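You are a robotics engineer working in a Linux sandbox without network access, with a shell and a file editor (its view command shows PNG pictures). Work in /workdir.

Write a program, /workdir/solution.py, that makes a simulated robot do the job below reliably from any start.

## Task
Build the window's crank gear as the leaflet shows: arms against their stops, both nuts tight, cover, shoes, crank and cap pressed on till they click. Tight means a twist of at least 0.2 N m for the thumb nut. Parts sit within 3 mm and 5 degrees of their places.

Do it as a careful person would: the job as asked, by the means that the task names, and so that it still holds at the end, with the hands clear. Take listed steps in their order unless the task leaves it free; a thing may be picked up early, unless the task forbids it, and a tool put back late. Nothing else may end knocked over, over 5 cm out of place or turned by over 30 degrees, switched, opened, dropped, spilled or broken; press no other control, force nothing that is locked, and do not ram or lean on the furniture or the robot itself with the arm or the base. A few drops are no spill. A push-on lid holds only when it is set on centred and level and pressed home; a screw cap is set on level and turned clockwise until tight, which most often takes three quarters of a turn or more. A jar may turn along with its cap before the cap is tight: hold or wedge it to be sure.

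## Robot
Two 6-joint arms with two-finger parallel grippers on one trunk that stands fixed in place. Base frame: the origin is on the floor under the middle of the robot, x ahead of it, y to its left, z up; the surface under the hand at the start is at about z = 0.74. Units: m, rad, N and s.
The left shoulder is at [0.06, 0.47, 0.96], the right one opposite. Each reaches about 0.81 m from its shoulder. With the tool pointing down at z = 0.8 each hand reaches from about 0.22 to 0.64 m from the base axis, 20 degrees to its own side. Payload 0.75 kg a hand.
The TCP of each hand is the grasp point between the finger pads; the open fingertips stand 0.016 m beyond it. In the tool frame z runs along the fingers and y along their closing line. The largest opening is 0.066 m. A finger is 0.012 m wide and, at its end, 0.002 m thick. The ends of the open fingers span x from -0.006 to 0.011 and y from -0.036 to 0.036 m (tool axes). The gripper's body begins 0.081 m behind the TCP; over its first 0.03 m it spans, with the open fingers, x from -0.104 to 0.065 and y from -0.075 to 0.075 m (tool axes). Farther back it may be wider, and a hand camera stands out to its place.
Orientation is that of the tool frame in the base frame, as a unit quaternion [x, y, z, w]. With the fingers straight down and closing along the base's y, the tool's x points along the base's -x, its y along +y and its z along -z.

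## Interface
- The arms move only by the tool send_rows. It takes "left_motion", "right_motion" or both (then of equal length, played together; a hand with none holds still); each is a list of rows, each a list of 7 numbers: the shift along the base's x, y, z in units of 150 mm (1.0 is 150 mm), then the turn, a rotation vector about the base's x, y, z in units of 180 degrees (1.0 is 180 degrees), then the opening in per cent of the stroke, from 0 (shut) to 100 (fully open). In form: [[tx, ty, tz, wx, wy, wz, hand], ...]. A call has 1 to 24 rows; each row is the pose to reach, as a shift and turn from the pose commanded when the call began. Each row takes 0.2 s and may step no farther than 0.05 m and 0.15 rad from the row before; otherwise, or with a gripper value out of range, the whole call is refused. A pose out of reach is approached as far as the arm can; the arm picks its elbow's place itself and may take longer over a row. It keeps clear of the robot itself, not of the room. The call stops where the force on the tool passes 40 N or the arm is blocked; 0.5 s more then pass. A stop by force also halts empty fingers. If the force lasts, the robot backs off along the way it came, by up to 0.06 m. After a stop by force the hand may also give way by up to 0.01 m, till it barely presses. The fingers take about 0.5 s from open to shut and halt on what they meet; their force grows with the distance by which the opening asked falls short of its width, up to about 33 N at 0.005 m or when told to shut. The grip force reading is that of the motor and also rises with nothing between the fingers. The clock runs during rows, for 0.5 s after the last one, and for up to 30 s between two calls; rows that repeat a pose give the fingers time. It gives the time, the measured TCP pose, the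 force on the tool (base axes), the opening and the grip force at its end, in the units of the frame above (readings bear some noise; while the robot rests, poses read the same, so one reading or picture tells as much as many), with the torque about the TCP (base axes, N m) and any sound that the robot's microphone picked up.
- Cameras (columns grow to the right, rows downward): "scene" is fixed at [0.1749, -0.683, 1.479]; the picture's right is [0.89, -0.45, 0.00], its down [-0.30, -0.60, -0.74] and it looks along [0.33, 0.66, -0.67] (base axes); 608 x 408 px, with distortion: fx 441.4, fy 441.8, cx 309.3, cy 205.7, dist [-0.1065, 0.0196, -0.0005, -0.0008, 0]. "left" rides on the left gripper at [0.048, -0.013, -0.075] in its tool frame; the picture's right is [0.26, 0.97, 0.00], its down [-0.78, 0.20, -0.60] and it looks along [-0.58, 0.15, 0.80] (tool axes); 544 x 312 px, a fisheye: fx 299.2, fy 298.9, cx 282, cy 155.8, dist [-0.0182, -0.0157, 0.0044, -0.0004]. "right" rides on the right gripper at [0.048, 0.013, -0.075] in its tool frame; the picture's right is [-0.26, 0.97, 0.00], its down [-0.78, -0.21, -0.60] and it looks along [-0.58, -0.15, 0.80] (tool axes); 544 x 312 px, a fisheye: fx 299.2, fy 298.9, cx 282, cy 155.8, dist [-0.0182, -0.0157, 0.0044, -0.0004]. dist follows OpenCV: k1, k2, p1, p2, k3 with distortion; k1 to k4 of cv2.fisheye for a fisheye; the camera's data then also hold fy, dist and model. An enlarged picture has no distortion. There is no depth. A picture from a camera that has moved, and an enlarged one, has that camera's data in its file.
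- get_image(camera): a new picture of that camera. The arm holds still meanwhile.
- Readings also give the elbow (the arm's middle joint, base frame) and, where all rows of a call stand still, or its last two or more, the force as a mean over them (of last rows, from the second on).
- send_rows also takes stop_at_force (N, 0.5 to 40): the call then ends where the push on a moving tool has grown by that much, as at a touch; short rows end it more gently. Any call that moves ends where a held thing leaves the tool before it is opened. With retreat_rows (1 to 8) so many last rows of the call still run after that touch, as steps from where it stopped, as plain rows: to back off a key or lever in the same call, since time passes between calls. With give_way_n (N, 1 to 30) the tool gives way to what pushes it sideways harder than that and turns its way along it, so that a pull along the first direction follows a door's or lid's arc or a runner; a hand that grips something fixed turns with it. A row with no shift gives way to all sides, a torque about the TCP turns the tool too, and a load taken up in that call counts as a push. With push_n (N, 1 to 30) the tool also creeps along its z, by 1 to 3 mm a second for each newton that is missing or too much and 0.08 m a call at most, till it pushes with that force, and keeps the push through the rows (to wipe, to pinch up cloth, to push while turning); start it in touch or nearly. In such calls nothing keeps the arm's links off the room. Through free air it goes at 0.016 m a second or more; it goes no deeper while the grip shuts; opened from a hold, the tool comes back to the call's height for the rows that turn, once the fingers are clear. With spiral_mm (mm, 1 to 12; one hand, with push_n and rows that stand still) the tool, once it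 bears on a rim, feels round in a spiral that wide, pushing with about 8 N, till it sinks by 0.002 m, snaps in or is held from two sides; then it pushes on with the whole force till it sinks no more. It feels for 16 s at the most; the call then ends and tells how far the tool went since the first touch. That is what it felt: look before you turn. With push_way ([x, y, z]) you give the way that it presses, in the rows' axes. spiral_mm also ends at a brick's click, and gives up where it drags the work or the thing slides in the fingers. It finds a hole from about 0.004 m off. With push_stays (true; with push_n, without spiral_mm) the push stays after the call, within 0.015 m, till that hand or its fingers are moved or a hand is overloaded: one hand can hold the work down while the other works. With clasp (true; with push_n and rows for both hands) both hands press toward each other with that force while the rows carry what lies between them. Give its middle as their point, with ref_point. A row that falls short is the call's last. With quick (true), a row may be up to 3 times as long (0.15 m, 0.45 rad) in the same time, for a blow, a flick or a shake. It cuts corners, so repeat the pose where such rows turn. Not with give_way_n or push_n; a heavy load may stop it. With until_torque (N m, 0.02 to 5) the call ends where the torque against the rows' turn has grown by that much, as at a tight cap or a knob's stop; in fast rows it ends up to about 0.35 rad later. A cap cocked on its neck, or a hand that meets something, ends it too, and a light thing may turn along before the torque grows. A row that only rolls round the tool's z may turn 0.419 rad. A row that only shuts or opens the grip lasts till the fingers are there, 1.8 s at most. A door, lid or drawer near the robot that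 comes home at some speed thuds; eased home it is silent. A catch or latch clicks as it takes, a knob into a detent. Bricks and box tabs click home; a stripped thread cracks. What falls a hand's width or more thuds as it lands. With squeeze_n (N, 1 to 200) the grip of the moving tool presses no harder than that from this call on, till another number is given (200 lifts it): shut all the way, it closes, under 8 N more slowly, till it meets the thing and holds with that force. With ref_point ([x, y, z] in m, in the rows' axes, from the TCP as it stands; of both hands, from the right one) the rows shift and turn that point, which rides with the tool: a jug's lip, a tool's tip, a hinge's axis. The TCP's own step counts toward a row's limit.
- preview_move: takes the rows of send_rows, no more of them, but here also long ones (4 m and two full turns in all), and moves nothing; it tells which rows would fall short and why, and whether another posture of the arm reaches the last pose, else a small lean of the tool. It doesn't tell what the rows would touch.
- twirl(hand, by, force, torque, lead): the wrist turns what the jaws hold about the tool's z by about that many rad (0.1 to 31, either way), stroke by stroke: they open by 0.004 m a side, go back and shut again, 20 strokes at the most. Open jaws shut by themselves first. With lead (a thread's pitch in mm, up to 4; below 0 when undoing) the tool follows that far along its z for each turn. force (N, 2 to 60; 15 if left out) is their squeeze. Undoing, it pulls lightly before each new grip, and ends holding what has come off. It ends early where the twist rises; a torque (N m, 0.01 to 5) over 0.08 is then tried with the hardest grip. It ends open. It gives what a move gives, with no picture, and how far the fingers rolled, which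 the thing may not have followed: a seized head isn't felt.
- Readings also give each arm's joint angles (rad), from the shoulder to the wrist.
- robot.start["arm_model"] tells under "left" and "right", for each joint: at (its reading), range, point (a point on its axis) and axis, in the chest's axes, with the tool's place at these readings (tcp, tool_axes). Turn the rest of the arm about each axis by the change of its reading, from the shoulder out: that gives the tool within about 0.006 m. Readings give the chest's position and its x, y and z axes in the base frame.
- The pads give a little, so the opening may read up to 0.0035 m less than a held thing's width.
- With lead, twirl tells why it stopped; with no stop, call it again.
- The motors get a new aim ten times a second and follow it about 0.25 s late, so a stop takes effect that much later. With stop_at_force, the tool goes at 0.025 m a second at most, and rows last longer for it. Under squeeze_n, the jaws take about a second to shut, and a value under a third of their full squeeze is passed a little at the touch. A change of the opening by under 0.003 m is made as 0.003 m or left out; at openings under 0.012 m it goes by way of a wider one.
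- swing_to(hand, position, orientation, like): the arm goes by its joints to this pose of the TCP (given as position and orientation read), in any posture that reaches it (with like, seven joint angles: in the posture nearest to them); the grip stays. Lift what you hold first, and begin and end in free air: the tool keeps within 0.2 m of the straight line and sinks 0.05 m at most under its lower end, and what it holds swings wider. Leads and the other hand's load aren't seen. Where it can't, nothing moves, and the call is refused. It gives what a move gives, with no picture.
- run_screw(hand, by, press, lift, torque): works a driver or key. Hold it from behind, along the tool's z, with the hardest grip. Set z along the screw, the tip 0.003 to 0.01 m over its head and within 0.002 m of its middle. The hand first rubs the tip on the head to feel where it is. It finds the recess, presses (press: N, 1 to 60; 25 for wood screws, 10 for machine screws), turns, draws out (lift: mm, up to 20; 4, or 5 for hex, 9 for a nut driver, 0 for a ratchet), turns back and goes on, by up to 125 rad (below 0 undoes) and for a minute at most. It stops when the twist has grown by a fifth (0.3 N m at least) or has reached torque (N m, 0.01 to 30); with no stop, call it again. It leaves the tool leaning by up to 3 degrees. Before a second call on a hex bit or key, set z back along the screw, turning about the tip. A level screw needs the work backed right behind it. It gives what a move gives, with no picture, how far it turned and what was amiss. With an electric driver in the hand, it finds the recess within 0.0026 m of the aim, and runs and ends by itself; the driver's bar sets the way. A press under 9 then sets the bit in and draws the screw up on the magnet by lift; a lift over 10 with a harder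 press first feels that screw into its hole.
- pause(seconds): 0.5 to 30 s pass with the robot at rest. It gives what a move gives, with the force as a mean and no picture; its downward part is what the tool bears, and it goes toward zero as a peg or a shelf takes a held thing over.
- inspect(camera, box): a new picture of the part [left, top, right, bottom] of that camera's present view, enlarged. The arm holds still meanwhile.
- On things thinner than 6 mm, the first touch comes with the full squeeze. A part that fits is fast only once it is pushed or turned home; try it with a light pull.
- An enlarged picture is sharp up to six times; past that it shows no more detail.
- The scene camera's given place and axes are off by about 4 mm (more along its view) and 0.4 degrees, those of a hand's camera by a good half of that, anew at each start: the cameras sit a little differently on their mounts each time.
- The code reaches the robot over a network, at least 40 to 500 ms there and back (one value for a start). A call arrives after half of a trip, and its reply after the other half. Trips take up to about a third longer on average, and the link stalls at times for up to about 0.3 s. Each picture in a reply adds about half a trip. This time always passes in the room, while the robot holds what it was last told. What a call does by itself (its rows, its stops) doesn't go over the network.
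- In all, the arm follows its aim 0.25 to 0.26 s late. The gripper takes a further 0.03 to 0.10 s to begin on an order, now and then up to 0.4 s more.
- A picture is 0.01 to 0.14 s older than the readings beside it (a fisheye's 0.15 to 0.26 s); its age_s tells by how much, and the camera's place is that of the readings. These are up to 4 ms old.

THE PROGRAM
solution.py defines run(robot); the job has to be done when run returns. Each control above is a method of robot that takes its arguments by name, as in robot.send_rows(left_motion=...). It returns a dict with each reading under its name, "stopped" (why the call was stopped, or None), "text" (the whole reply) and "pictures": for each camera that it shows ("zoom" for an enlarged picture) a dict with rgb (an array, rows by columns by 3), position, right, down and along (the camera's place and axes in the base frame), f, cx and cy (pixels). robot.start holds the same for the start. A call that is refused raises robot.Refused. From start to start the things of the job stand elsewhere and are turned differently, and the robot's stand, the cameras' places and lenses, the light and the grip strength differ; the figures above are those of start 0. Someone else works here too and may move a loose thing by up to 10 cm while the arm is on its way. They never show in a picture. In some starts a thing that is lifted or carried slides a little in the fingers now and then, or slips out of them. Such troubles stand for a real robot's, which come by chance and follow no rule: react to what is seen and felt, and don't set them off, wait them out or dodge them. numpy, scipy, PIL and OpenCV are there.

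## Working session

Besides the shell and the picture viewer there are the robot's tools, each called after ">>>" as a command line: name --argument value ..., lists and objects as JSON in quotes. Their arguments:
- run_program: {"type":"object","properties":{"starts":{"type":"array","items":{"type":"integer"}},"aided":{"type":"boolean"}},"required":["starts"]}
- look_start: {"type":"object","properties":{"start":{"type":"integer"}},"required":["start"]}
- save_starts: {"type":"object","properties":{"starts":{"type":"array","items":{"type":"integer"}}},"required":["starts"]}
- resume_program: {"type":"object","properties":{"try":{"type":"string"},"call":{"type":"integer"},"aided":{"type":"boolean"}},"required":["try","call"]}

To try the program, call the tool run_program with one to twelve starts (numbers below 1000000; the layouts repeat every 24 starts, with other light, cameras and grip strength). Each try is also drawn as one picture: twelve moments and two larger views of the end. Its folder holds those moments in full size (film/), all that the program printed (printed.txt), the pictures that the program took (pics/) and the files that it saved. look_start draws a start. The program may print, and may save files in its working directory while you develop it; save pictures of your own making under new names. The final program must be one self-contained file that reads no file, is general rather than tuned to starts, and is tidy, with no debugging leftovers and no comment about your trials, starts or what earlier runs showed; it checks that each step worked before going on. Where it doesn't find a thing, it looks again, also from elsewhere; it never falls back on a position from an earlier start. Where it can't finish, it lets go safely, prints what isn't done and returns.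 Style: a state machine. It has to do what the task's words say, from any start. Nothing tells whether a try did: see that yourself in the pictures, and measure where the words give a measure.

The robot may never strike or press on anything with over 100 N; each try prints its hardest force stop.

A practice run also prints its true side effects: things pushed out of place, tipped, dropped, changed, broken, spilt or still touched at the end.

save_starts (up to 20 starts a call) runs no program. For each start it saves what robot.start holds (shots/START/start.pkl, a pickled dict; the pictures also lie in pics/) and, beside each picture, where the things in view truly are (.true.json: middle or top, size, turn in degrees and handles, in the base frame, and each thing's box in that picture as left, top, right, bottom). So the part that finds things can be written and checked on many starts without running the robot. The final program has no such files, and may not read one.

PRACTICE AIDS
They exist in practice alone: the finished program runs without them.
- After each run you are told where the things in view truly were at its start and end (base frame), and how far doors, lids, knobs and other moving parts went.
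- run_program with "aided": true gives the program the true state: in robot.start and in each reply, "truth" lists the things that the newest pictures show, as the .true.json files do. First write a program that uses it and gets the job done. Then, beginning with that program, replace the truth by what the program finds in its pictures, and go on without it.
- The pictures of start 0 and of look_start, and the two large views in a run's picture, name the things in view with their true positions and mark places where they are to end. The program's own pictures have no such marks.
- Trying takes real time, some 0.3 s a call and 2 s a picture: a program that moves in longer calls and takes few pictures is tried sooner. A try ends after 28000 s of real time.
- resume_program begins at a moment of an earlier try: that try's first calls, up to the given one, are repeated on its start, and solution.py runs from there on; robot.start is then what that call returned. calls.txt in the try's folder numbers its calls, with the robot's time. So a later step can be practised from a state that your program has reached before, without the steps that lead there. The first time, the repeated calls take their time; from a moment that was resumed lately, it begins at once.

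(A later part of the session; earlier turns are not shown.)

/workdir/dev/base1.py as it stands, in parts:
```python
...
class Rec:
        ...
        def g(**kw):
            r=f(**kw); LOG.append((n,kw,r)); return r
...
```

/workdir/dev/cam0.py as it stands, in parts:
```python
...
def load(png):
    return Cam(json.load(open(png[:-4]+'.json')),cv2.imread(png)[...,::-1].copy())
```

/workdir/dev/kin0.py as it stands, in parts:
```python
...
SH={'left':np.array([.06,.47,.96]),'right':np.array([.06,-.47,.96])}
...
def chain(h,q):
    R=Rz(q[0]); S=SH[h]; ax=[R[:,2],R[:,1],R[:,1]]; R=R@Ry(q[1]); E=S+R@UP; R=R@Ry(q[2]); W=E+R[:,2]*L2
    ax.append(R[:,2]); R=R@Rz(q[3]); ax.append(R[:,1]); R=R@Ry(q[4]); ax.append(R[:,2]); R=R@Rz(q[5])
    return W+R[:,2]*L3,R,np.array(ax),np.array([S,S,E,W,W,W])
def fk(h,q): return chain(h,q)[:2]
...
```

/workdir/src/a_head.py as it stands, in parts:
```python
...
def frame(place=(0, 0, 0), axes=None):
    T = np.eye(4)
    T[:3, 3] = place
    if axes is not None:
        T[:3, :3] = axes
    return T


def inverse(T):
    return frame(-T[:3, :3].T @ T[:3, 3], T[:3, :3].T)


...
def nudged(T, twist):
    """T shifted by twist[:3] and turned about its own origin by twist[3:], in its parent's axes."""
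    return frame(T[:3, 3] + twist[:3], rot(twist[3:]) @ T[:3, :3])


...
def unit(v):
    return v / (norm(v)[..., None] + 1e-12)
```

```bash
cd /workdir && cat src/*.py
```

```text
"""Builds the window crank gear of the leaflet with two arms."""
import itertools

import cv2
import numpy as np
from scipy.spatial import ConvexHull
from scipy.spatial.transform import Rotation

MM = 1e-3
TABLE = 0.74
UP = np.array([0.0, 0.0, 1.0])


# ---------------------------------------------------------------- frames

def rot_x(a):
    c, s = np.cos(a), np.sin(a)
    return np.array([[1, 0, 0], [0, c, -s], [0, s, c]])


def rot_y(a):
    c, s = np.cos(a), np.sin(a)
    return np.array([[c, 0, s], [0, 1, 0], [-s, 0, c]])


def rot_z(a):
    c, s = np.cos(a), np.sin(a)
    return np.array([[c, -s, 0], [s, c, 0], [0, 0, 1]])


def rot(vector):
    return cv2.Rodrigues(np.asarray(vector, float))[0]


def rotvec(matrix):
    return Rotation.from_matrix(matrix).as_rotvec()


def frame(place=(0, 0, 0), axes=None):
    T = np.eye(4)
    T[:3, 3] = place
    if axes is not None:
        T[:3, :3] = axes
    return T


def inverse(T):
    return frame(-T[:3, :3].T @ T[:3, 3], T[:3, :3].T)


def carry(T, points):
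    return np.asarray(points, float) @ T[:3, :3].T + T[:3, 3]


def nudged(T, twist):
    """T shifted by twist[:3] and turned about its own origin by twist[3:], in its parent's axes."""
    return frame(T[:3, 3] + twist[:3], rot(twist[3:]) @ T[:3, :3])


def gap(A, B):
    """The twist that takes B to A."""
    return np.r_[A[:3, 3] - B[:3, 3], rotvec(A[:3, :3] @ B[:3, :3].T)]


def raised(T, height):
    return frame(T[:3, 3] + UP * height, T[:3, :3])


def yaw_of(T):
    return np.arctan2(T[1, 0], T[0, 0])


def wrap(angle, period=2 * np.pi):
    return (angle + period / 2) % period - period / 2


def norm(v):
    return np.linalg.norm(v, axis=-1)


def unit(v):
    return v / (norm(v)[..., None] + 1e-12)


# ---------------------------------------------------------------- solids

SPACING = 1.37 * MM


def spread(length, least=1):
    count = max(least, int(length / SPACING + 0.5))
    return (np.arange(count) + 0.5) / count


def circle_edge(x, y, z, radius):
    a = 2 * np.pi * spread(2 * np.pi * radius, 16)
    c, s, zero = np.cos(a), np.sin(a), 0 * a
    return np.c_[x + radius * c, y + radius * s, z + zero], np.c_[-s, c, zero]


def line_edge(a, b):
    a, b = np.asarray(a, float), np.asarray(b, float)
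    t = spread(norm(b - a))[:, None]
    return a + t * (b - a), unit(b - a) + 0 * t


def corner_angles(outline):
    d = unit(np.roll(outline, -1, 0) - outline)
    return np.arccos(np.clip((d * np.roll(d, 1, 0)).sum(1), -1, 1))


class Profile:
    """Signed distance to a flat outline with round holes, kept as a grid."""

    def __init__(self, outline, holes=()):
        self.outline, self.holes, self.grid = outline, holes, None

    def draw(self):
        self.low = self.outline.min(0) - 6 * MM
        span = self.outline.max(0) + 6 * MM - self.low
        self.cell = max(0.1 * MM, np.sqrt(span.prod() / 3e5))
        mask = np.zeros((span / self.cell).astype(int)[::-1] + 1, np.uint8)
        cv2.fillPoly(mask, [np.round((self.outline - self.low) / self.cell * 16).astype(np.int32)], 1, shift=4)
        for x, y, r in self.holes:
            centre = np.round((np.array([x, y]) - self.low) / self.cell * 16).astype(int)
            cv2.circle(mask, tuple(map(int, centre)), int(r / self.cell * 16), 0, -1, shift=4)
        outside, inside = (cv2.distanceTransform(m, cv2.DIST_L2, 5) for m in (1 - mask, mask))
        self.grid = (outside - np.maximum(inside - 1, 0)) * self.cell

    def distance(self, u, v):
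        if self.grid is None:
            self.draw()
        i, j = (v - self.low[1]) / self.cell, (u - self.low[0]) / self.cell
        ci, cj = np.clip(i, 0, self.grid.shape[0] - 1), np.clip(j, 0, self.grid.shape[1] - 1)
        return self.grid[(ci + 0.5).astype(int), (cj + 0.5).astype(int)] + np.hypot(i - ci, j - cj) * self.cell


class Prism:
    """An outline (mm) with round holes, drawn out along z."""

    def __init__(self, outline, z0, z1, holes=()):
        self.outline = np.array(outline, float) * MM
        self.z0, self.z1, self.holes = z0 * MM, z1 * MM, np.array(holes, float).reshape(-1, 3) * MM
        self.low, self.high = np.r_[self.outline.min(0), self.z0], np.r_[self.outline.max(0), self.z1]
        self.profile = Profile(self.outline, self.holes)
        edges = []
        for a, b, bend in zip(self.outline, np.roll(self.outline, -1, 0), corner_angles(self.outline)):
            edges += [line_edge([*a, z], [*b, z]) for z in (self.z0, self.z1)]
            if bend > 1.2 and z1 - z0 > 3:
                edges.append(line_edge([*a, self.z0], [*a, self.z1]))
        edges += [circle_edge(x, y, z, r) for x, y, r in self.holes for z in (self.z0, self.z1)]
        self.creases = [np.vstack(e) for e in zip(*edges)]

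    def distance(self, X):
        a = self.profile.distance(X[..., 0], X[..., 1])
        b = np.maximum(self.z0 - X[..., 2], X[..., 2] - self.z1)
        return np.minimum(np.maximum(a, b), 0) + np.hypot(np.maximum(a, 0), np.maximum(b, 0))

    def edges(self, eye):
        return self.creases


class Lathe:
    """A section of (radius, z) corners (mm), turned about an upright axis."""

    def __init__(self, section, x=0, y=0):
        self.section, self.centre = np.array(section, float) * MM, np.array([x, y, 0]) * MM
        r, z = self.section.T
        self.low = self.centre + [-r.max(), -r.max(), z.min()]
        self.high = self.centre + [r.max(), r.max(), z.max()]
        self.profile = Profile(np.c_[np.where(r > 0, r, -r.max()), z])
        edges = [circle_edge(*self.centre[:2], b, a)
                 for a, b, bend in zip(r, z, corner_angles(self.section)) if a > 0 and bend > 0.6]
        self.creases = [np.vstack(e) for e in zip(*edges)]

    def distance(self, X):
        return self.profile.distance(np.hypot(X[..., 0] - self.centre[0], X[..., 1] - self.centre[1]), X[..., 2])

    def edges(self, eye):
        """Creases, and the lines along which the walls turn away from the eye."""
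        edges, eye = [self.creases], eye - self.centre
        away, bearing = np.hypot(*eye[:2]), np.arctan2(eye[1], eye[0])
        for (r0, z0), (r1, z1) in zip(self.section[:-1], self.section[1:]):
            if z1 - z0 > 0.9 * MM:
                cosine = (r0 + (r1 - r0) / (z1 - z0) * (eye[2] - z0)) / (away + 1e-9)
                for side in (1, -1) if abs(cosine) < 0.95 else ():
                    a = bearing + side * np.arccos(cosine)
                    out = np.array([np.cos(a), np.sin(a), 0])
                    edges.append(line_edge(self.centre + r0 * out + z0 * UP, self.centre + r1 * out + z1 * UP))
        return [np.vstack(e) for e in zip(*edges)]


class Hull:
    """A convex body that hides things but is not itself looked for."""

    def __init__(self, corners):
        corners = np.array(corners, float)
        self.planes, self.low, self.high = ConvexHull(corners).equations, corners.min(0), corners.max(0)

    def distance(self, X):
        return (X @ self.planes[:, :3].T + self.planes[:, 3]).max(-1)


class Shape:
    def __init__(self, *solids):
        self.solids = solids
        self.low, self.high = np.min([s.low for s in solids], 0), np.max([s.high for s in solids], 0)
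        self.middle = (self.low + self.high) / 2
        self.radius = norm(self.high - self.middle)

    def distance(self, X):
        return np.min([s.distance(X) for s in self.solids], 0)

    def edges(self, eye):
        return [np.vstack(e) for e in zip(*(s.edges(eye) for s in self.solids))]

    def hides(self, X, eye):
        """Which of the points X this shape hides from the eye, all in its own frame."""
        way = eye - X
        way[np.abs(way) < 1e-9] = 1e-9
        hidden = np.zeros(len(X), bool)
        for solid in self.solids:
            a, b = (solid.low - X) / way, (solid.high - X) / way
            near, far = np.maximum(np.minimum(a, b).max(1), 0), np.minimum(np.maximum(a, b).min(1), 1)
            hit = np.flatnonzero((far >= near) & ~hidden)
            if len(hit):
                t = near[hit, None] + (far - near)[hit, None] * np.linspace(0, 1, 20) ** 1.5
                hidden[hit] = solid.distance(X[hit, None] + t[..., None] * way[hit, None]).min(1) < -0.12 * MM
        return hidden


def box(x0, x1, y0, y1):
    return [(x0, y0), (x1, y0), (x1, y1), (x0, y1)]


def rod(radius, z0, z1, chamfer=0):
    top = [(radius, z1 - chamfer), (radius - chamfer, z1)] if chamfer else [(radius, z1)]
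    return [(0, z0), (radius, z0), *top, (0, z1)]


def tube(inner, outer, z0, z1):
    return [(inner, z0), (outer, z0), (outer, z1), (inner, z1)]


def tooth(angle, flank):
    """The outline of a gear tooth whose flank is given as (radius, half width) corners."""
    corners = [(r, -w, 0) for r, w in flank] + [(r, w, 0) for r, w in flank[::-1]]
    return [tuple(c[:2]) for c in np.array(corners) @ rot_z(np.radians(angle)).T]


def arc(radius, first, last, count):
    return [(radius * np.cos(a), radius * np.sin(a)) for a in np.radians(np.linspace(first, last, count))]


# ---------------------------------------------------------------- the kit (mm, each thing's foot at z = 0)

PIVOT, POST, BORE, STOP = (24.4, 14), (66, -24), (-20.85, -22.8), (122, 2.2)
PLATE_TOP = 22


def jig_shape():
    solids = [Prism(box(-150, 150, -49.1, 50.7), 0, 12),
              Prism(box(-81.8, 81.8, -42, 43.8), 12, PLATE_TOP, [(*BORE, 8.7)])]
    for s in (1, -1):
        solids += [Lathe(rod(3.95, PLATE_TOP, 45.5, 0.8), s * PIVOT[0], PIVOT[1]),
                   Lathe(rod(7.95, PLATE_TOP, 41.2), s * POST[0], POST[1]),
                   Lathe(rod(3.9, 41.2, 58, 0.8), s * POST[0], POST[1]),
                   Prism(box(*sorted([s * 118.1, s * 147.9]), -5.9, 35.7), 12, 23.5),
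                   Lathe(rod(2.9, 23.5, 32.9, 0.6), s * STOP[0], STOP[1]),
                   Lathe(rod(4.05, 12, 12.8), s * 125.1, -29.5)]
    return Shape(*solids)


def finger_shape(opening):
    """Both fingers and their carriage in the tool's frame."""
    corners = np.array([(-5, 0, 17), (6, 0, 17), (-5, 3, 17), (6, 3, 17), (-30, 0, -56), (30, 0, -56),
                        (-30, 22, -42), (30, 22, -42), (-30, 22, -76), (30, 22, -76)]) * MM
    return Shape(*(Hull((corners + [0, opening / 2, 0]) * [1, s, 1]) for s in (1, -1)))


# ---------------------------------------------------------------- pictures

class View:
    """One picture with its lens; pose is the camera's frame (right, down, along) in the base frame."""

    def __init__(self, picture):
        self.rgb = np.ascontiguousarray(picture["rgb"])
        u, _, v = np.linalg.svd(np.array([picture[k] for k in ("right", "down", "along")], float).T)
        self.pose = frame(picture["position"], u @ v)
        self.focal = np.array([picture["f"], picture.get("fy", picture["f"])])
        self.centre = np.array([picture["cx"], picture["cy"]])
        self.model, self.dist = picture.get("model"), picture.get("dist")
        self.size = np.array(self.rgb.shape[1::-1])
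        self.tones = cv2.GaussianBlur(np.sqrt(self.rgb.astype(np.float32) + 12) * 16, (0, 0), 0.6)
        self.blockers = []

    def pixels(self, X):
        """Pixels of points given in the camera's frame."""
        k = self.dist
        if self.model == "fisheye":
            r = np.hypot(X[..., 0], X[..., 1]) + 1e-12
            t = np.minimum(np.arctan2(r, X[..., 2]), 1.5)
            s = t * t
            flat = X[..., :2] * (t * (1 + s * (k[0] + s * (k[1] + s * (k[2] + s * k[3])))) / r)[..., None]
        else:
            flat = X[..., :2] / np.maximum(X[..., 2:], 1e-4)
            if self.model is not None:
                x, y = flat[..., 0], flat[..., 1]
                s = np.minimum(x * x + y * y, 1.5)
                gain = 1 + s * (k[0] + s * (k[1] + s * k[4]))
                flat = np.stack([x * gain + 2 * k[2] * x * y + k[3] * (s + 2 * x * x),
                                 y * gain + 2 * k[3] * x * y + k[2] * (s + 2 * y * y)], -1)
        return flat * self.focal + self.centre

    def project(self, X):
        return self.pixels(carry(inverse(self.pose), X))

    def shows(self, pixels, border=3):
        return ((pixels > border) & (pixels < self.size - 1 - border)).all(-1)

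    def hidden(self, X, bodies):
        """Which base-frame points lie behind one of the (shape, pose) bodies or the hand's own fingers."""
        hidden, eye = np.zeros(len(X), bool), self.pose[:3, 3]
        way = unit(X - eye)
        for shape, pose in [*bodies, *((s, self.pose @ T) for s, T in self.blockers)]:
            middle = carry(pose, shape.middle) - eye
            near = np.flatnonzero((norm(np.cross(way, middle)) < shape.radius) & ~hidden)
            if len(near):
                back = inverse(pose)
                hidden[near] = shape.hides(carry(back, X[near]), carry(back, eye))
        return hidden

    def outline(self, shape, pose, others=(), most=500):
        """The shape's visible edge points and their tangents, in its own frame."""
        P, T = shape.edges(carry(inverse(pose), self.pose[:3, 3]))
        X = carry(pose, P)
        keep = np.flatnonzero(self.shows(self.project(X)))
        keep = keep[~self.hidden(X[keep], [(shape, pose), *others])]
        if len(keep) > most:
            keep = keep[np.linspace(0, len(keep) - 1, most).astype(int)]
        return P[keep], T[keep]

    def trace(self, seen, P, T):
        """Pixels and picture normals of edge points; seen is the shape's frame in the camera's."""
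        pixels = self.pixels(carry(seen, P))
        along = unit(self.pixels(carry(seen, P + 1e-4 * T)) - pixels)
        return pixels, np.stack([along[..., 1], -along[..., 0]], -1)

    def steps(self, pixels, normals, reach):
        """Colour steps along each normal: their offsets (px) and strengths, the four strongest."""
        s = np.arange(-reach - 1.5, reach + 1.6, 0.5)
        along = np.c_[-normals[:, 1], normals[:, 0]]
        strip = sum(sample(self.tones, (pixels + k * along)[:, None] + s[:, None] * normals[:, None])
                    for k in (-1, 0, 1)) / 3
        slope = norm(strip[:, 2:] - strip[:, :-2]) / np.sqrt(3)
        a, b, c = slope[:, :-2], slope[:, 1:-1], slope[:, 2:]
        strength = np.where((b > a) & (b >= c), b, 0)
        offset = s[2:-2] + 0.25 * (a - c) / np.minimum(a - 2 * b + c, -1e-6)
        best = np.argsort(-strength * np.exp(-0.5 * (s[2:-2] / reach) ** 2), 1)[:, :4]
        return np.take_along_axis(offset, best, 1), np.take_along_axis(strength, best, 1)


def sample(image, pixels):
    pixels = np.asarray(pixels, np.float32)
    return cv2.remap(image, pixels[..., 0], pixels[..., 1], cv2.INTER_LINEAR, borderMode=cv2.BORDER_REPLICATE)


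def match_steps(offsets, strengths, moved, width):
    """For edge points that have moved along their normals: what is left to go, and a weight."""
    rest = offsets - moved[:, None]
    faith = strengths ** 2 / (strengths ** 2 + 3.5 ** 2)
    fit = faith * np.exp(-0.5 * np.minimum(rest / width, 9) ** 2)
    best = np.argmax(fit * (strengths + 1e-3) ** 0.5, 1)[:, None]
    return np.take_along_axis(rest, best, 1)[:, 0], np.take_along_axis(fit, best, 1)[:, 0]
```

```bash
cd /workdir && for f in dev/lib.py dev/kin0.py dev/base1.py dev/dims.py dev/fitdims.py dev/handcal.py dev/mont.py; do echo "#### $f"; cat $f; done; cat shots/0/pics/*scene.true.json | head -c 2500
```

```text
#### dev/lib.py
import glob,json,pickle,os,sys,time
ROOT='/workdir'
def source(skip=()): return ''.join(open(f).read() for f in sorted(glob.glob(ROOT+'/src/*.py')) if os.path.basename(f)[0] not in skip)
for _f in sorted(glob.glob(ROOT+'/src/*.py')): exec(compile(open(_f).read(),_f,'exec'))
from mont import mont
def loadview(png):
    d=json.load(open(png[:-4]+'.json')); d['rgb']=cv2.imread(png)[...,::-1]; return View(d)
def draw(view,items,scale=2,crop=None,gamma=0.8):
    im=cv2.resize((255*(view.rgb[...,::-1]/255.)**gamma).astype(np.uint8),None,fx=scale,fy=scale,interpolation=cv2.INTER_CUBIC)
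    cols=[(0,0,255),(0,255,0),(255,0,255),(0,255,255),(255,255,0)]
    for k,(s,T) in enumerate(items):
        P,_=view.outline(s,T,[b for b in items if b[1] is not T],3000)
        for u in view.project(carry(T,P)): cv2.circle(im,tuple(int(round(x)) for x in ((u+.5)*scale-.5)*4),2,cols[k%5],-1,shift=2)
    if crop is not None:
        c=(view.project(crop[0])*scale).astype(int); w,h=crop[1:]; im=cv2.getRectSubPix(im,(w,h),(float(c[0]),float(c[1])))
    return im
np.set_printoptions(precision=2,suppress=True,linewidth=170)
#### dev/kin0.py
import numpy as np
from scipy.spatial.transform import Rotation as Rot
def Rz(a): c,s=np.cos(a),np.sin(a); return np.array([[c,-s,0],[s,c,0],[0,0,1.]])
def Ry(a): c,s=np.cos(a),np.sin(a); return np.array([[c,0,s],[0,1.,0],[-s,0,c]])
def Rx(a): c,s=np.cos(a),np.sin(a); return np.array([[1.,0,0],[0,c,-s],[0,s,c]])
SH={'left':np.array([.06,.47,.96]),'right':np.array([.06,-.47,.96])}
SG={'left':np.array([-1,1,1,-1,1,-1.]),'right':np.ones(6)}
UP=np.array([.05955,0,.3]); L1=np.linalg.norm(UP); A1=np.arctan2(UP[0],UP[2]); L2=.3; L3=.2
def chain(h,q):
    R=Rz(q[0]); S=SH[h]; ax=[R[:,2],R[:,1],R[:,1]]; R=R@Ry(q[1]); E=S+R@UP; R=R@Ry(q[2]); W=E+R[:,2]*L2
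    ax.append(R[:,2]); R=R@Rz(q[3]); ax.append(R[:,1]); R=R@Ry(q[4]); ax.append(R[:,2]); R=R@Rz(q[5])
    return W+R[:,2]*L3,R,np.array(ax),np.array([S,S,E,W,W,W])
def fk(h,q): return chain(h,q)[:2]
def jac(h,q):
    p,R,ax,pt=chain(h,q); return np.r_[np.cross(ax,p-pt).T,ax.T]
def ik(h,p,R):
    w=p-R[:,2]*L3-SH[h]; q0=np.arctan2(w[1],w[0]); d=np.linalg.norm(w)
    c=(d*d-L1*L1-L2*L2)/(2*L1*L2)
    if abs(c)>1: return None
    b=np.arccos(c); q1=np.arctan2(np.hypot(w[0],w[1]),w[2])-np.arctan2(L2*np.sin(b),L1+L2*np.cos(b))-A1; q2=b+A1
    M=(Rz(q0)@Ry(q1+q2)).T@R
    return np.array([q0,q1,q2,np.arctan2(M[1,2],M[0,2]),np.arccos(np.clip(M[2,2],-1,1)),np.arctan2(M[2,1],-M[2,0])])
def qread(h,r): return np.array(r[h+'_joint angles'])[[0,1,3,4,5,6]]*SG[h]
def qfine(h,r):
    q=qread(h,r); p,R=fk(h,q); J=jac(h,q)
    e=np.r_[np.array(r[h+'_position'])-p,Rot.from_matrix(Rot.from_quat(r[h+'_orientation']).as_matrix()@R.T).as_rotvec()]
    w=np.r_[[1/1e-4]*3,[1/7e-4]*3]
    return q+np.linalg.lstsq(np.r_[J*w[:,None],np.eye(6)/4e-4],np.r_[e*w,np.zeros(6)],rcond=None)[0]
def tau(h,r): return jac(h,qread(h,r)).T@np.r_[r[h+'_contact_force'],r[h+'_wrist_torque']]
DOWN=np.array([[-1.,0,0],[0,1,0],[0,0,-1]])
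def lean(h,p,t,az=0,roll=0):
    a=np.arctan2(p[1]-SH[h][1],p[0]-SH[h][0])+az
    return Rz(a)@Ry(-t)@DOWN@Rz(roll)
#### dev/base1.py
import pickle
LOG=[]
class Rec:
    def __init__(s,robot): s.robot=robot; s.start=robot.start; s.Refused=robot.Refused; LOG.append(('start',{},robot.start))
    def __getattr__(s,n):
        f=getattr(s.robot,n)
        def g(**kw):
            r=f(**kw); LOG.append((n,kw,r)); return r
        return g
def save(): pickle.dump(LOG,open('log.pkl','wb'))
class H:
    def __init__(s,robot,name):
        s.r=robot; s.n=name; s.last=robot.start; s.g=100
    def swing(s,p,R):
        s.last=s.r.swing_to(hand=s.n,position=[float(x) for x in p],orientation=[float(x) for x in Rot.from_matrix(R).as_quat()],like=[float(x) for x in np.insert(ik(s.n,p,R)*SG[s.n],2,0)])
        s.p,s.R=np.array(p,float),R; LOG[-1][1]['cmd']=(s.n,s.p.copy(),R.copy()); return s.last
    def rows(s,poses,g=None,**kw):
        g=s.g if g is None else g
        rows=[[*((p-s.p)/.15),*(Rot.from_matrix(R@s.R.T).as_rotvec()/np.pi),g] for p,R in poses]
        s.last=s.r.send_rows(**{s.n+'_motion':[[float(x) for x in q] for q in rows]},**kw)
        s.p,s.R=poses[-1]; s.g=g; LOG[-1][1]['cmd']=(s.n,s.p.copy(),s.R.copy()); return s.last
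    def move(s,p=None,R=None,g=None,step=0.04,hold=0,**kw):
        p=s.p if p is None else np.array(p,float); R=s.R if R is None else R
        d=p-s.p; w=Rot.from_matrix(R@s.R.T).as_rotvec()
        n=max(1,int(np.ceil(max(np.linalg.norm(d)/step,np.linalg.norm(w)/0.14))))
        if n+hold>24:
            s.move(s.p+d/2,Rot.from_rotvec(w/2).as_matrix()@s.R,g,step,**kw); return s.move(p,R,g,step,hold,**kw)
        return s.rows([(s.p+d*k/n,Rot.from_rotvec(w*k/n).as_matrix()@s.R) for k in list(range(1,n+1))+[n]*hold],g,**kw)
    def q(s): return qfine(s.n,s.last)
#### dev/dims.py
from lib import *
D=dict(
jig=dict(bx=150,by0=-52,by1=48,bz=12,px=82,py0=-43,py1=43,pz=20,pinx=24.4,piny=14,pinr=4,pinz=44,hx=-20.3,hy=-23,hr=8.7,qx=66,qy=-24,qr=8,qz=40,tr=4,tz=58,kx0=119,kx1=149,ky0=-7,ky1=35,kz=22,sx=123,sy=1.5,sr=3,sz=30,wx=126,wy=-33,wr=4.3),
bearing=dict(ri=4.6,ro=7.7,h=12),
bushing=dict(ri=4.4,ro=7,rf=10,hf=1.5,h=17.5),
ring=dict(ri=7.7,ro=12.5,h=8),
collar=dict(ri=5.3,ro=11,z0=4,h=14),
nut=dict(ri=4.2,ro=12,z0=4,h=14),
shoe=dict(ro=9,h=13,c=1),
cap=dict(ro=11,h1=8,h=12,r2=7),
spindle=dict(r=5,h=72,z0=12,z1=20,root=8,tip=14.6,wt=.7,wm=1.8,wr=1.8,rm=12),
arm=dict(root=20.25,tip=26.6,wt=.7,wm=1.8,wr=1.9,rm=24,hole=8.2,t=8,bt=4,w0=10,w1=7,end=119,r0=20,r1=85,rw=3.8,rz=8,px=110,pr=3,pz=13,ph=5.6),
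plate=dict(x=84,y0=-41,y1=23,t=4,pinx=24.4,piny=14,pr=4.7,hx=-20.3,hy=-23,hr=8.3,qx=66,qy=-24,qr=4.7,r0=2,r1=40,ry0=-22,ry1=-16,rz=17),
cover=dict(x=84,y0=-41,y1=18,h=24,hx=-20.3,hy=-23,hr=6.5),
crank=dict(r=12,h=16,sr=4,sh=21,w0=7,w1=6,end=68,az0=2,az1=9,kx=60,k0=4,k1=8,kz=23,kh=30))
FIXED={('jig','piny'),('plate','piny'),('cover','hx'),('cover','hy')}
class Ob(dict): __getattr__=dict.__getitem__
def build(kind,d):
    d=Ob(d)
    if kind=='jig':
        S=[Prism(box(-d.bx,d.bx,d.by0,d.by1),0,d.bz),Prism(box(-d.px,d.px,d.py0,d.py1),d.bz,d.pz,[(d.hx,d.hy,d.hr)])]
        for s in (1,-1):
            S+=[Lathe(rod(d.pinr,d.pz,d.pinz,.8),s*d.pinx,d.piny),Lathe(rod(d.qr,d.pz,d.qz),s*d.qx,d.qy),Lathe(rod(d.tr,d.qz,d.tz,.8),s*d.qx,d.qy),
                Prism(box(*sorted([s*d.kx0,s*d.kx1]),d.ky0,d.ky1),d.bz,d.kz),Lathe(rod(d.sr,d.kz,d.sz,.6),s*d.sx,d.sy),Lathe(rod(d.wr,d.bz,d.bz+.8),s*d.wx,d.wy)]
        return Shape(*S)
    if kind in('bearing','ring'): return Shape(Lathe(tube(d.ri,d.ro,0,d.h)))
    if kind=='bushing': return Shape(Lathe([(d.ri,0),(d.rf,0),(d.rf,d.hf),(d.ro,d.hf),(d.ro,d.h),(d.ri,d.h)]))
    if kind in('collar','nut'): return Shape(Lathe(tube(d.ri,d.ro,d.z0,d.h)))
    if kind=='shoe': return Shape(Lathe(rod(d.ro,0,d.h,d.c)))
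    if kind=='cap': return Shape(Lathe([(0,0),(d.ro,0),(d.ro,d.h1),(d.r2,d.h-.8),(0,d.h)]))
    if kind=='spindle':
        fl=[(np.sqrt(d.root**2-d.wr**2),d.wr),(d.rm,d.wm),(d.tip,d.wt)]
        return Shape(Lathe(rod(d.r,d.z1,d.h,1)),Lathe(rod(4,0,d.z0)),Prism(sum([tooth(45*k,fl) for k in range(8)],[]),d.z0,d.z1))
    if kind=='arm':
        fl=[(np.sqrt(d.root**2-d.wr**2),d.wr),(d.rm,d.wm),(d.tip,d.wt)]
        gear=sum([tooth(180+d.ph+22.5*k,fl) for k in range(-5,5)],[])+arc(d.root,290,420,14)
        bar=[(17,-d.w0),(d.end-5,-d.w1),(d.end-1.5,1.5-d.w1),(d.end,5-d.w1),(d.end,d.w1-5),(d.end-1.5,d.w1-1.5),(d.end-5,d.w1),(17,d.w0)]
        return Shape(Prism(gear,0,d.t,[(0,0,d.hole)]),Prism(bar,0,d.bt),Prism(box(d.r0,d.r1,-d.rw,d.rw),d.bt,d.rz),Lathe(rod(d.pr,d.bt,d.pz,.6),d.px,0))
    if kind=='plate':
        return Shape(Prism(box(-d.x,d.x,d.y0,d.y1),0,d.t,[(d.hx,d.hy,d.hr)]+[(s*d.pinx,d.piny,d.pr) for s in(1,-1)]+[(s*d.qx,d.qy,d.qr) for s in(1,-1)]),Prism(box(d.r0,d.r1,d.ry0,d.ry1),d.t,d.rz))
    if kind=='cover': return Shape(Prism(box(-d.x,d.x,d.y0,d.y1),0,d.h-2),Prism(box(-d.x,d.x,d.y0,d.y1),d.h-2,d.h,[(d.hx,d.hy,d.hr)])) if 0 else Shape(Prism(box(-d.x,d.x,d.y0,d.y1),0,d.h,[(d.hx,d.hy,d.hr)]))
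    if kind=='crank':
        return Shape(Lathe(rod(d.r,0,d.h)),Lathe(rod(d.sr,d.h,d.sh)),Prism([(9,-d.w0),(d.end,-d.w1),(d.end,d.w1),(9,d.w0)],d.az0,d.az1),
                     Lathe([(0,d.az1),(d.k0,d.az1),(d.k1,d.kz),(d.k1-.7,d.kz+(d.kh-d.kz)*.45),(d.k1-2.8,d.kh-1),(0,d.kh)],d.kx,0))
NAMES={'pivot bushing':'bushing','toothed window arm':'arm','spacer ring':'ring','bronze foot bearing':'bearing','pinion spindle':'spindle','gear top plate':'plate','spindle collar':'collar','track shoe':'shoe','thumb nut':'nut','gear cover':'cover','spare window crank':'crank'}
#### dev/fitdims.py
from dims import *
import scipy.sparse as sp, scipy.sparse.linalg as spl
JIG={0:(0.5325,-0.036),4:(0.535,-0.087),7:(0.535,0.067)}; CAP={0:(.465,.125),4:(.42,.05),7:(.435,.24)}
def coarse(v,items,R=30):
    t=cv2.GaussianBlur(v.tones,(0,0),1.); gx,gy=cv2.Sobel(t,-1,1,0)/8,cv2.Sobel(t,-1,0,1)/8
    a,b,c=(gx*gx).mean(2),(gx*gy).mean(2),(gy*gy).mean(2); f=np.dstack([(a-c),2*b])/(a+c+6)[...,None]
    U=[];N=[]
    for s,T in items:
        P,Tn=v.outline(s,T,(),300); u,n=v.trace(inverse(v.pose)@T,P,Tn); U.append(u);N.append(n)
    u=np.vstack(U);n=np.vstack(N); w=np.c_[n[:,0]**2-n[:,1]**2,2*n[:,0]*n[:,1]]
    g=np.stack(np.meshgrid(np.arange(-R,R+1),np.arange(-R,R+1)),-1).reshape(-1,2)
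    sc=(sample(f,u[None]+g[:,None])*w).sum(-1).mean(1); return g[sc.argmax()],sc.max()
if __name__=='__main__':
  S={k:build(k,d) for k,d in D.items()}; W={}
  for s in (0,4,7):
    L=pickle.load(open(f'{ROOT}/runs/008_start{s}/log.pkl','rb')); V=[View(r['pictures']['zoom']) for n,k,r in L if n=='inspect']
    items=[]
    for t in L[0][2]['truth']:
        k=NAMES[t['name']]
        if t['tilt']: continue
        R=rot_z(np.radians(t['yaw'])); m=S[k].middle*[1,1,0]; items.append([k,frame(np.r_[t['centre'][:2],TABLE]-R@m,R),np.array(t['centre'][:2])])
    G=[];A=[]
    for v in V:
        it=[(S[k],T) for k,T,_ in items if k not in('spindle','crank') and v.shows(v.project(T[:3,3]))]
        if it: G.append(coarse(v,it)[0])
    g=np.median(G,0); print(s,g)
    T0=V[0].pose.copy(); Tc=T0@frame(axes=rot([g[1]/V[0].focal[0],-g[0]/V[0].focal[0],0]))
    for v in V: v.pose=Tc
    for k,T,vs in (('jig',frame([*JIG[s],TABLE],rot_z(-np.pi/2)),V[1]),('cap',frame([*CAP[s],TABLE]),V[-1])):
        g,sc=coarse(vs,[(S[k],T)],45); J=np.array([(vs.project(T[:3,3]+e*1e-3)-vs.project(T[:3,3]))/1e-3 for e in np.eye(3)[:2]]).T
        T[:2,3]+=np.linalg.solve(J,g); items.append([k,T,None]); print(k,T[:2,3]*1e3,sc)
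    W[s]=dict(V=V,items=items,cam=Tc,cam0=T0)
  keys=[(k,p) for k in D for p in D[k] if (k,p) not in FIXED]; D0={k:dict(d) for k,d in D.items()}
  for it,width in enumerate([4,4,3,3,2,2,1.5,1.5,1,1,.8,.8]):
    S={k:build(k,d) for k,d in D.items()}; Sp={(k,p):build(k,{**D[k],p:D[k][p]+1e-4}) for k,p in keys}
    n=len(keys)+sum(6+3*len(w['items']) for w in W.values()); H=np.zeros((n,n)); b=np.zeros(n); o=len(keys); tot=[]
    for i,(k,p) in enumerate(keys): H[i,i]+=1/1.5**2; b[i]+=(D0[k][p]-D[k][p])/1.5**2
    for s,w in W.items():
        w['o']=o; eye=w['cam'][:3,3]; sg=np.array([6e-3]*3+[.012]*3); H[o:o+6,o:o+6]+=np.diag(sg**-2.); b[o:o+6]+=gap(w['cam0'],w['cam'])/sg**2
        for j,(k,T,c) in enumerate(w['items']):
            oo=o+6+3*j; H[oo:oo+3,oo:oo+3]+=np.diag([1e4,1e4,100 if k in('jig','arm','plate','cover','crank','spindle') else 1e9])
            if c is not None and k not in('arm','crank'): H[oo:oo+2,oo:oo+2]+=np.eye(2)/3e-4**2; b[oo:oo+2]+=(c-carry(T,S[k].middle)[:2])/3e-4**2
            e=carry(inverse(T),eye); P,Tn=S[k].edges(e); X=carry(T,P); w['V'][0].pose=w['cam']
            vis=~w['V'][0].hidden(X,[(S[a],B) for a,B,_ in w['items']])
            ki=[i for i,kk in enumerate(keys) if kk[0]==k]; dP=[]
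            for i in ki:
                Q=Sp[keys[i]].edges(e)[0]; dP.append((Q-P)/1e-4@T[:3,:3].T if Q.shape==P.shape else 0*P)
            dP+=[-a+0*X for a in np.eye(3)]+[-np.cross(a,X-eye) for a in np.eye(3)]+[np.eye(3)[0]+0*X,np.eye(3)[1]+0*X,np.cross(UP,X-T[:3,3])]
            idx=ki+list(range(o,o+6))+list(range(oo,oo+3)); dP=np.array(dP); cnt=np.zeros(len(P))
            for v in w['V']:
                v.pose=w['cam']; u,nn=v.trace(inverse(v.pose)@T,P,Tn); m=vis&v.shows(u,8)&(cnt<2); cnt+=m
                if m.sum()<5: continue
                G=np.stack([((v.project(X[m]+a*1e-5)-u[m])*nn[m]).sum(1)/1e-5 for a in np.eye(3)],1)
                J=(dP[:,m]*G).sum(-1).T; r,wt=match_steps(*v.steps(u[m],nn[m],2.5*width),np.zeros(m.sum()),width); tot+=list(wt); wt=wt/.7**2
                H[np.ix_(idx,idx)]+=J.T@(J*wt[:,None]); b[idx]+=J.T@(r*wt)
        o+=6+3*len(w['items'])
    x=np.linalg.solve(H,b); print(it,np.mean(tot))
    for i,(k,p) in enumerate(keys): D[k][p]+=x[i]
    for w in W.values():
        o=w['o']; w['cam']=nudged(w['cam'],x[o:o+6])
        for j,itx in enumerate(w['items']): d=x[o+6+3*j:o+9+3*j]; itx[1]=nudged(itx[1],np.r_[d[:2],0,0,0,d[2]])
  for k in D: print(k,' '.join(f'{p}={v:.2f}' for p,v in D[k].items()))
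  for s,w in W.items(): print(s,gap(w['cam'],w['cam0'])*1e3,[(T[:2,3]*1e3,np.degrees(yaw_of(T))) for k,T,_ in w['items'] if k=='jig'])
  pickle.dump((D,{s:(w['cam'],w['items']) for s,w in W.items()}),open(ROOT+'/dev/dims.pkl','wb'))
  S={k:build(k,d) for k,d in D.items()}; w=W[0]
  for v in w['V']: v.pose=w['cam']
  mont([draw(w['V'][i],[(S[k],T) for k,T,_ in w['items']],1.5) for i in (1,2,4,9)],2,'/tmp/m.png')
#### dev/handcal.py
from lib import *
import kin0
from fitdims import coarse
JIGS={0:(.53885,-.03953),4:(.53908,-.08915),7:(.53899,.06123)}
J=jig_shape()
def track(v,T,sig=(.01,.05)):
    T0=v.pose.copy()
    for width in (8,6,4,3,2,1.5,1,1):
        P,Tn=v.outline(J,T,(),900); k=P[:,2]>5e-4; P,Tn=P[k],Tn[k]; X=carry(T,P)
        if len(P)<40: return 0,0,None
        u,n=v.trace(inverse(v.pose)@T,P,Tn); G=np.stack([((v.project(X+a*1e-5)-u)*n).sum(1)/1e-5 for a in np.eye(3)],1)
        A=np.c_[-G,-np.cross(X-v.pose[:3,3],G)]; off,st=v.steps(u,n,2.5*width); x=np.zeros(6); sg=np.repeat(sig,3)
        for _ in range(3):
            r,w=match_steps(off,st,A@x,width); H=A.T@(A*w[:,None])/max(width,1)**2+np.diag(sg**-2.)
            x+=np.linalg.solve(H,A.T@(r*w)/max(width,1)**2+(gap(T0,v.pose)-x)/sg**2)
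        v.pose=nudged(v.pose,x)
    return w.mean(),len(P),np.linalg.inv(H)
if __name__=='__main__':
  out=[]; ims=[]
  for s in (0,4,7):
    L=pickle.load(open(f'{ROOT}/runs/007_start{s}/log.pkl','rb')); T=frame([*JIGS[s],TABLE],rot_z(-np.pi/2))
    for i,(n,k,r) in enumerate(L):
        if n!='get_image': continue
        h=k['camera']; v=View(r['pictures'][h]); rd=L[i-1][2]; q=kin0.qfine(h,rd); tool=frame(*kin0.fk(h,q)); read=v.pose.copy()
        mount=inverse(tool)@read; v.blockers=[(finger_shape(.066),inverse(mount))]; best=None
        if len(v.outline(J,T)[0])<60: continue
        for a in (-.04,0,.04):
            v.pose=read@frame(axes=rot_z(a)); g,sc=coarse(v,[(J,T)],30)
            if best is None or sc>best[0]: best=(sc,v.pose@frame(axes=rot([g[1]/300,-g[0]/300,0])))
        v.pose=best[1]; f,N,C=track(v,T)
        if C is None: continue
        d=gap(v.pose@inverse(mount),tool)
        out.append(dict(s=s,h=h,q=q,cam=v.pose,read=read,C=C,f=f,N=N,i=i,cmd=L[i-1][1]['cmd'],mount=mount))
        if s==0: print(s,h,i,q,f'{f:.2f}',N,d[:3]*1e3,np.degrees(d[3:]),np.sqrt(np.diag(C))[:3].max().round(4))
        if len(out)%9==1: ims.append(draw(v,[(J,T)],1.1))
  pickle.dump(out,open(ROOT+'/dev/handcal.pkl','wb')); mont(ims[:9],3,'/tmp/m.png')
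#### dev/mont.py
import sys,cv2,numpy as np
def mont(files,cols,out,scale=1.0,label=True):
    ims=[cv2.imread(f) if isinstance(f,str) else f for f in files]
    if scale!=1: ims=[cv2.resize(i,None,fx=scale,fy=scale,interpolation=cv2.INTER_AREA if scale<1 else cv2.INTER_CUBIC) for i in ims]
    h=max(i.shape[0] for i in ims); w=max(i.shape[1] for i in ims)
    rows=(len(ims)+cols-1)//cols
    M=np.zeros((rows*h,cols*w,3),np.uint8)
    for k,i in enumerate(ims):
        y,x=k//cols*h,k%cols*w
        M[y:y+i.shape[0],x:x+i.shape[1]]=i
        if label and isinstance(files[k],str): cv2.putText(M,files[k].split('/')[-1][:-4],(x+3,y+14),0,0.45,(0,255,255),1)
    cv2.imwrite(out,M)
if __name__=='__main__':
    mont(sys.argv[4:],int(sys.argv[2]),sys.argv[1],float(sys.argv[3]))
{"time_s": 0.0, "things": [{"name": "pivot bushing", "centre": [0.626, 0.18, 0.749], "size": [0.02, 0.02, 0.018], "yaw": 168.0, "tilt": 0, "foot_top_z": [0.74, 0.757], "box": [308, 158, 316, 167]}, {"name": "toothed window arm", "centre": [0.328, -0.254, 0.746], "size": [0.146, 0.053, 0.013], "yaw": -95.0, "tilt": 0, "foot_top_z": [0.74, 0.753], "box": [255, 299, 293, 365]}, {"name": "spacer ring", "centre": [0.632, -0.302, 0.744], "size": [0.025, 0.025, 0.008], "yaw": -59.0, "tilt": 0, "foot_top_z": [0.74, 0.748], "box": [415, 284, 428, 297]}, {"name": "pivot bushing", "centre": [0.451, -0.109, 0.749], "size": [0.02, 0.02, 0.018], "yaw": 104.0, "tilt": 0, "foot_top_z": [0.74, 0.757], "box": [296, 251, 307, 262]}, {"name": "toothed window arm", "centre": [0.455, -0.262, 0.746], "size": [0.146, 0.053, 0.013], "yaw": -77.0, "tilt": 0, "foot_top_z": [0.74, 0.753], "box": [308, 282, 365, 336]}, {"name": "spacer ring", "centre": [0.406, -0.116, 0.744], "size": [0.025, 0.025, 0.008], "yaw": -100.0, "tilt": 0,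 "foot_top_z": [0.74, 0.748], "box": [277, 261, 290, 272]}, {"name": "bronze foot bearing", "centre": [0.423, 0.126, 0.746], "size": [0.015, 0.015, 0.012], "yaw": 40.0, "tilt": 0, "foot_top_z": [0.74, 0.752], "box": [247, 192, 254, 200]}, {"name": "pinion spindle", "centre": [0.632, 0.024, 0.776], "size": [0.029, 0.029, 0.072], "yaw": -155.0, "tilt": 0, "foot_top_z": [0.74, 0.812], "box": [337, 174, 349, 199]}, {"name": "gear top plate", "centre": [0.316, 0.164, 0.748], "size": [0.168, 0.064, 0.017], "yaw": -114.0, "tilt": 0, "foot_top_z": [0.74, 0.757], "box": [186, 179, 221, 226]}, {"name": "spindle collar", "centre": [0.417, 0.205, 0.747], "size": [0.022, 0.022, 0.014], "yaw": -23.0, "tilt": 0, "foot_top_z": [0.74, 0.754], "box": [233, 175, 239, 183]}, {"name": "track shoe", "centre": [0.644, -0.164, 0.746], "size": [0.018, 0.018, 0.013], "yaw": -63.0, "tilt": 0, "foot_top_z": [0.74, 0.753], "box": [385, 239, 394, 248]}, {"name": "thumb nut", "centre": [0.434, 0.022, 0.747], "size": [0.024, 0.024, 0.014], "yaw": 13.0, "tilt": 0, "foot_top_z": [0.74, 0.754], "box": [264, 215, 276, 225]}, {"name": "track shoe", "centre": [0.704, -0.32, 0.746], "size": [0.018, 0.018, 0.013], "yaw": 6.0, "tilt": 0, "foot_top_z": [0.74, 0.753], "box": [450, 278, 460, 289]}, {"name": "thumb nut", "centre": [0.475, -0.021, 0.747], "size": [0.024, 0.024, 0.014], "yaw": 173.0, "tilt": 0, "foot_top_z": [0.74, 0.754], "box": [288, 221, 300, 231]}, {"name": "gear cover", "centre": [0
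```

View /workdir/start0/pics/000_scene.png

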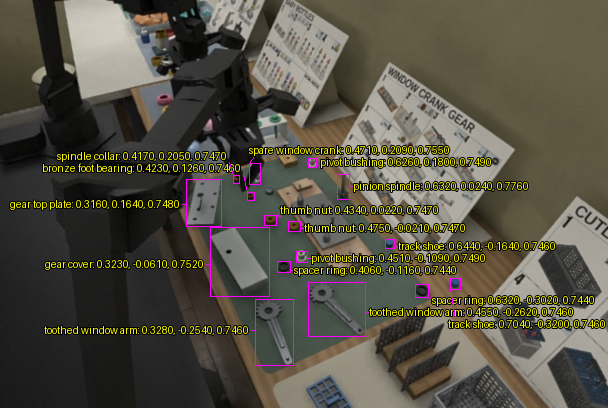

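```bash
cd /workdir/dev && cat > errfit.py <<'E'
from lib import *
import kin0
from scipy.optimize import least_squares
O=pickle.load(open('handcal.pkl','rb'))
def grav(h,q):
    p,R,ax,pt=kin0.chain(h,q); S,E,W=pt[0],pt[2],pt[3]
    ms=[(0.79,(S+E)/2+.1*(E-S),1),(0.32+0.41,(E+W)/2,2),(0.115+.7,W+R[:,2]*.07,5)]
    t=np.zeros(6)
    for m,c,j in ms:
        for i in range(j+1): t[i]+=np.cross(c-pt[i],[0,0,-9.81*m])@ax[i]
    return t
def model(o,x,mode):
    h,q=o['h'],o['q']; d=x[:6].copy(); g=grav(h,q)
    if 'g' in mode: d[1]+=x[12]*g[1]/5; d[2]+=x[13]*g[2]/3; d[4]+=x[14]*g[4]/.5; d[3]+=x[15]*g[3]/.5
    if 's' in mode: d+=x[16:22]*(q-np.array([0,.5,1,0,1,0]))
    T=frame(*kin0.fk(h,q+d))@o['mount']@frame(x[6:9],rot(x[9:12]))
    if 'b' in mode: T=nudged(frame(kin0.SH[h]),np.r_[x[22:25],x[25:28]])@inverse(frame(kin0.SH[h]))@T
    if 'l' in mode:
        ax=kin0.chain(h,q)[2]; T=nudged(T,np.r_[np.cross(ax[3],ax[1])*0+x[28]*ax[3]+x[29]*unit(kin0.chain(h,q)[3][2]-kin0.SH[h]),0,0,0])
    return T
for s in (0,4,7):
  for h in('left','right'):
    V=[o for o in O if o['s']==s and o['h']==h and o['f']>.45 and o['N']>200]
    if len(V)<8: continue
    for mode in ('','g','gb','gs','gsb'):
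        sg=np.r_[[.03]*6,[.003]*3,[.006]*3,[.03]*4,[.02]*6,[.004]*3,[.005]*3,.003,.003]
        def res(x): return np.r_[np.concatenate([np.linalg.solve(np.linalg.cholesky(o['C']+np.diag([.0002]*3+[.0007]*3)**2),gap(o['cam'],model(o,x,mode))) for o in V]),x/sg]
        r=least_squares(res,np.zeros(30),loss='soft_l1',f_scale=2); x=r.x
        e=np.array([gap(o['cam']@inverse(o['mount']),model(o,x,mode)@inverse(o['mount'])) for o in V])
        print(s,h,len(V),f'{mode:4s}','cost',round(r.cost),'rms mm/mrad',np.sqrt((e**2).mean(0))*1e3)
        if mode in('g','gsb'): print('     off',x[:6]*1e3,'mount',x[6:12]*1e3,'g',x[12:16]*1e3); 
        if mode=='gsb': print('     scale',x[16:22]*1e3,'base',x[22:28]*1e3)
E
time python errfit.py; ls ../runs/004_start0/pics/*.png
```

```text
0 left 27      cost 359 rms mm/mrad [1.15 0.61 0.53 4.68 7.96 2.52]
0 left 27 g    cost 339 rms mm/mrad [1.1  0.59 0.6  4.47 7.9  2.73]
     off [ 7.29 16.73 -3.5  -8.07 50.22 14.43] mount [ 0.04  3.5  -1.53  2.35 -4.83 -2.42] g [  1.08 -25.11  -4.69  -0.92]
0 left 27 gb   cost 75 rms mm/mrad [0.28 0.33 0.4  2.11 1.8  1.47]
0 left 27 gs   cost 318 rms mm/mrad [1.18 0.56 0.54 3.85 7.85 2.58]
0 left 27 gsb  cost 66 rms mm/mrad [0.3  0.32 0.36 2.15 1.65 1.33]
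     off [ 0.59  8.64 15.18 -1.27 37.32  4.32] mount [-0.18  1.95 -0.98 -0.55 -3.91 -2.71] g [ -7.05 -13.47   2.96  -3.8 ]
     scale [ 1.4  -1.93 -7.41 -4.15  0.9  -0.44] base [ 7.27 -0.06  2.1   0.41  8.82  0.02]
0 right 27      cost 97 rms mm/mrad [0.29 0.29 0.79 2.08 3.45 1.29]
0 right 27 g    cost 94 rms mm/mrad [0.3  0.27 0.8  2.03 3.47 1.31]
     off [ -6.81   2.16  -8.96  14.47  14.32 -33.9 ] mount [-0.97  1.58  2.97 -1.44  3.72  1.92] g [ 0.89  1.72 -2.83  0.12]
0 right 27 gb   cost 46 rms mm/mrad [0.21 0.17 0.64 2.08 2.76 0.62]
0 right 27 gs   cost 85 rms mm/mrad [0.31 0.24 0.7  1.6  3.39 1.28]
0 right 27 gsb  cost 44 rms mm/mrad [0.21 0.17 0.59 1.97 2.76 0.61]
     off [ -2.19   6.55   1.33   9.23  13.86 -27.44] mount [-0.86  1.63  2.67 -1.81  3.19  1.2 ] g [-6.03 -5.63  2.48 -3.34]
     scale [ 0.39  5.21 -1.27 -0.53  1.45  0.15] base [ 2.32 -1.76 -1.38  1.07  4.92 -0.06]
4 right 27      cost 220 rms mm/mrad [0.56 0.62 0.47 2.75 3.34 1.34]
4 right 27 g    cost 130 rms mm/mrad [0.44 0.44 0.45 2.17 2.83 1.16]
     off [ 19.93  31.32   0.86 -61.65  22.8  -19.72] mount [ 1.3   2.54 -5.21 -0.58 -1.82 -2.38] g [ -3.64 -28.16  -5.02 -10.24]
4 right 27 gb   cost 62 rms mm/mrad [0.28 0.21 0.31 1.55 2.13 1.16]
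4 right 27 gs   cost 105 rms mm/mrad [0.36 0.33 0.38 1.93 2.61 1.34]
4 right 27 gsb  cost 59 rms mm/mrad [0.27 0.21 0.31 1.44 2.12 1.08]
     off [ 15.98  13.6   -4.37 -60.73  18.81 -21.42] mount [ 1.28  1.23 -3.48 -0.32 -1.52 -2.7 ] g [  2.74  -5.15  -6.76 -10.13]
     scale [ 1.79 -3.46  0.03 -5.87 -2.4  -0.11] base [ 1.48  3.04  0.21  4.81 -5.47  0.43]
7 left 27      cost 193 rms mm/mrad [0.5  0.6  0.42 3.09 4.52 1.52]
7 left 27 g    cost 185 rms mm/mrad [0.56 0.54 0.45 2.84 4.99 1.33]
     off [  4.44 -12.7    5.4  -22.9   -7.96   4.44] mount [ 3.42 -0.51  5.11  1.81  2.28  3.36] g [-0.57  6.54 -1.96  5.92]
7 left 27 gb   cost 65 rms mm/mrad [0.35 0.24 0.17 1.82 2.86 0.83]
7 left 27 gs   cost 177 rms mm/mrad [0.59 0.48 0.43 2.81 5.26 1.28]
7 left 27 gsb  cost 59 rms mm/mrad [0.32 0.24 0.16 1.76 2.61 0.7 ]
     off [  2.6   -4.8  -16.34 -16.74  -3.89   4.81] mount [ 2.94 -0.09  4.14 -0.03  4.8   3.41] g [-6.01 12.63 -6.73  3.57]
     scale [-1.55  6.97  2.93  2.35 -1.13  0.59] base [-1.07  1.99  1.15  0.14 14.46  0.07]
7 right 27      cost 89 rms mm/mrad [0.24 0.45 0.46 2.62 2.18 1.22]
7 right 27 g    cost 85 rms mm/mrad [0.25 0.43 0.42 2.67 2.11 1.19]
     off [-13.2    3.63  -5.58  44.99  -3.54  29.85] mount [-1.08 -0.45 -1.46 -2.11  1.36  2.76] g [-4.5   6.45 -3.25  0.67]
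7 right 27 gb   cost 48 rms mm/mrad [0.23 0.29 0.35 1.66 1.97 0.71]
7 right 27 gs   cost 77 rms mm/mrad [0.27 0.42 0.41 2.52 1.91 1.08]
7 right 27 gsb  cost 46 rms mm/mrad [0.25 0.28 0.35 1.59 1.89 0.71]
     off [-13.94   0.24 -15.84  39.5   -0.83  29.16] mount [-0.93 -0.25 -1.57 -1.3   0.4   2.05] g [ 0.13  6.86 -3.   13.73]
     scale [-0.07  0.9   2.23 12.29  0.49  0.13] base [-1.62 -0.5  -0.29  4.09  4.52 -0.38]
../runs/004_start0/pics/000_left.png
../runs/004_start0/pics/000_right.png
../runs/004_start0/pics/000_scene.png
../runs/004_start0/pics/003_zoom.png
../runs/004_start0/pics/004_zoom.png
../runs/004_start0/pics/005_zoom.png
../runs/004_start0/pics/006_zoom.png
../runs/004_start0/pics/008_zoom.png
../runs/004_start0/pics/009_zoom.png
../runs/004_start0/pics/011_right.png
../runs/004_start0/pics/012_zoom.png
../runs/004_start0/pics/013_zoom.png
../runs/004_start0/pics/014_zoom.png
../runs/004_start0/pics/017_right.png
../runs/004_start0/pics/018_zoom.png
../runs/004_start0/pics/019_zoom.png
../runs/004_start0/pics/020_zoom.png
real	1m36.038s
user	1m36.019s
sys	0m0.082s
```

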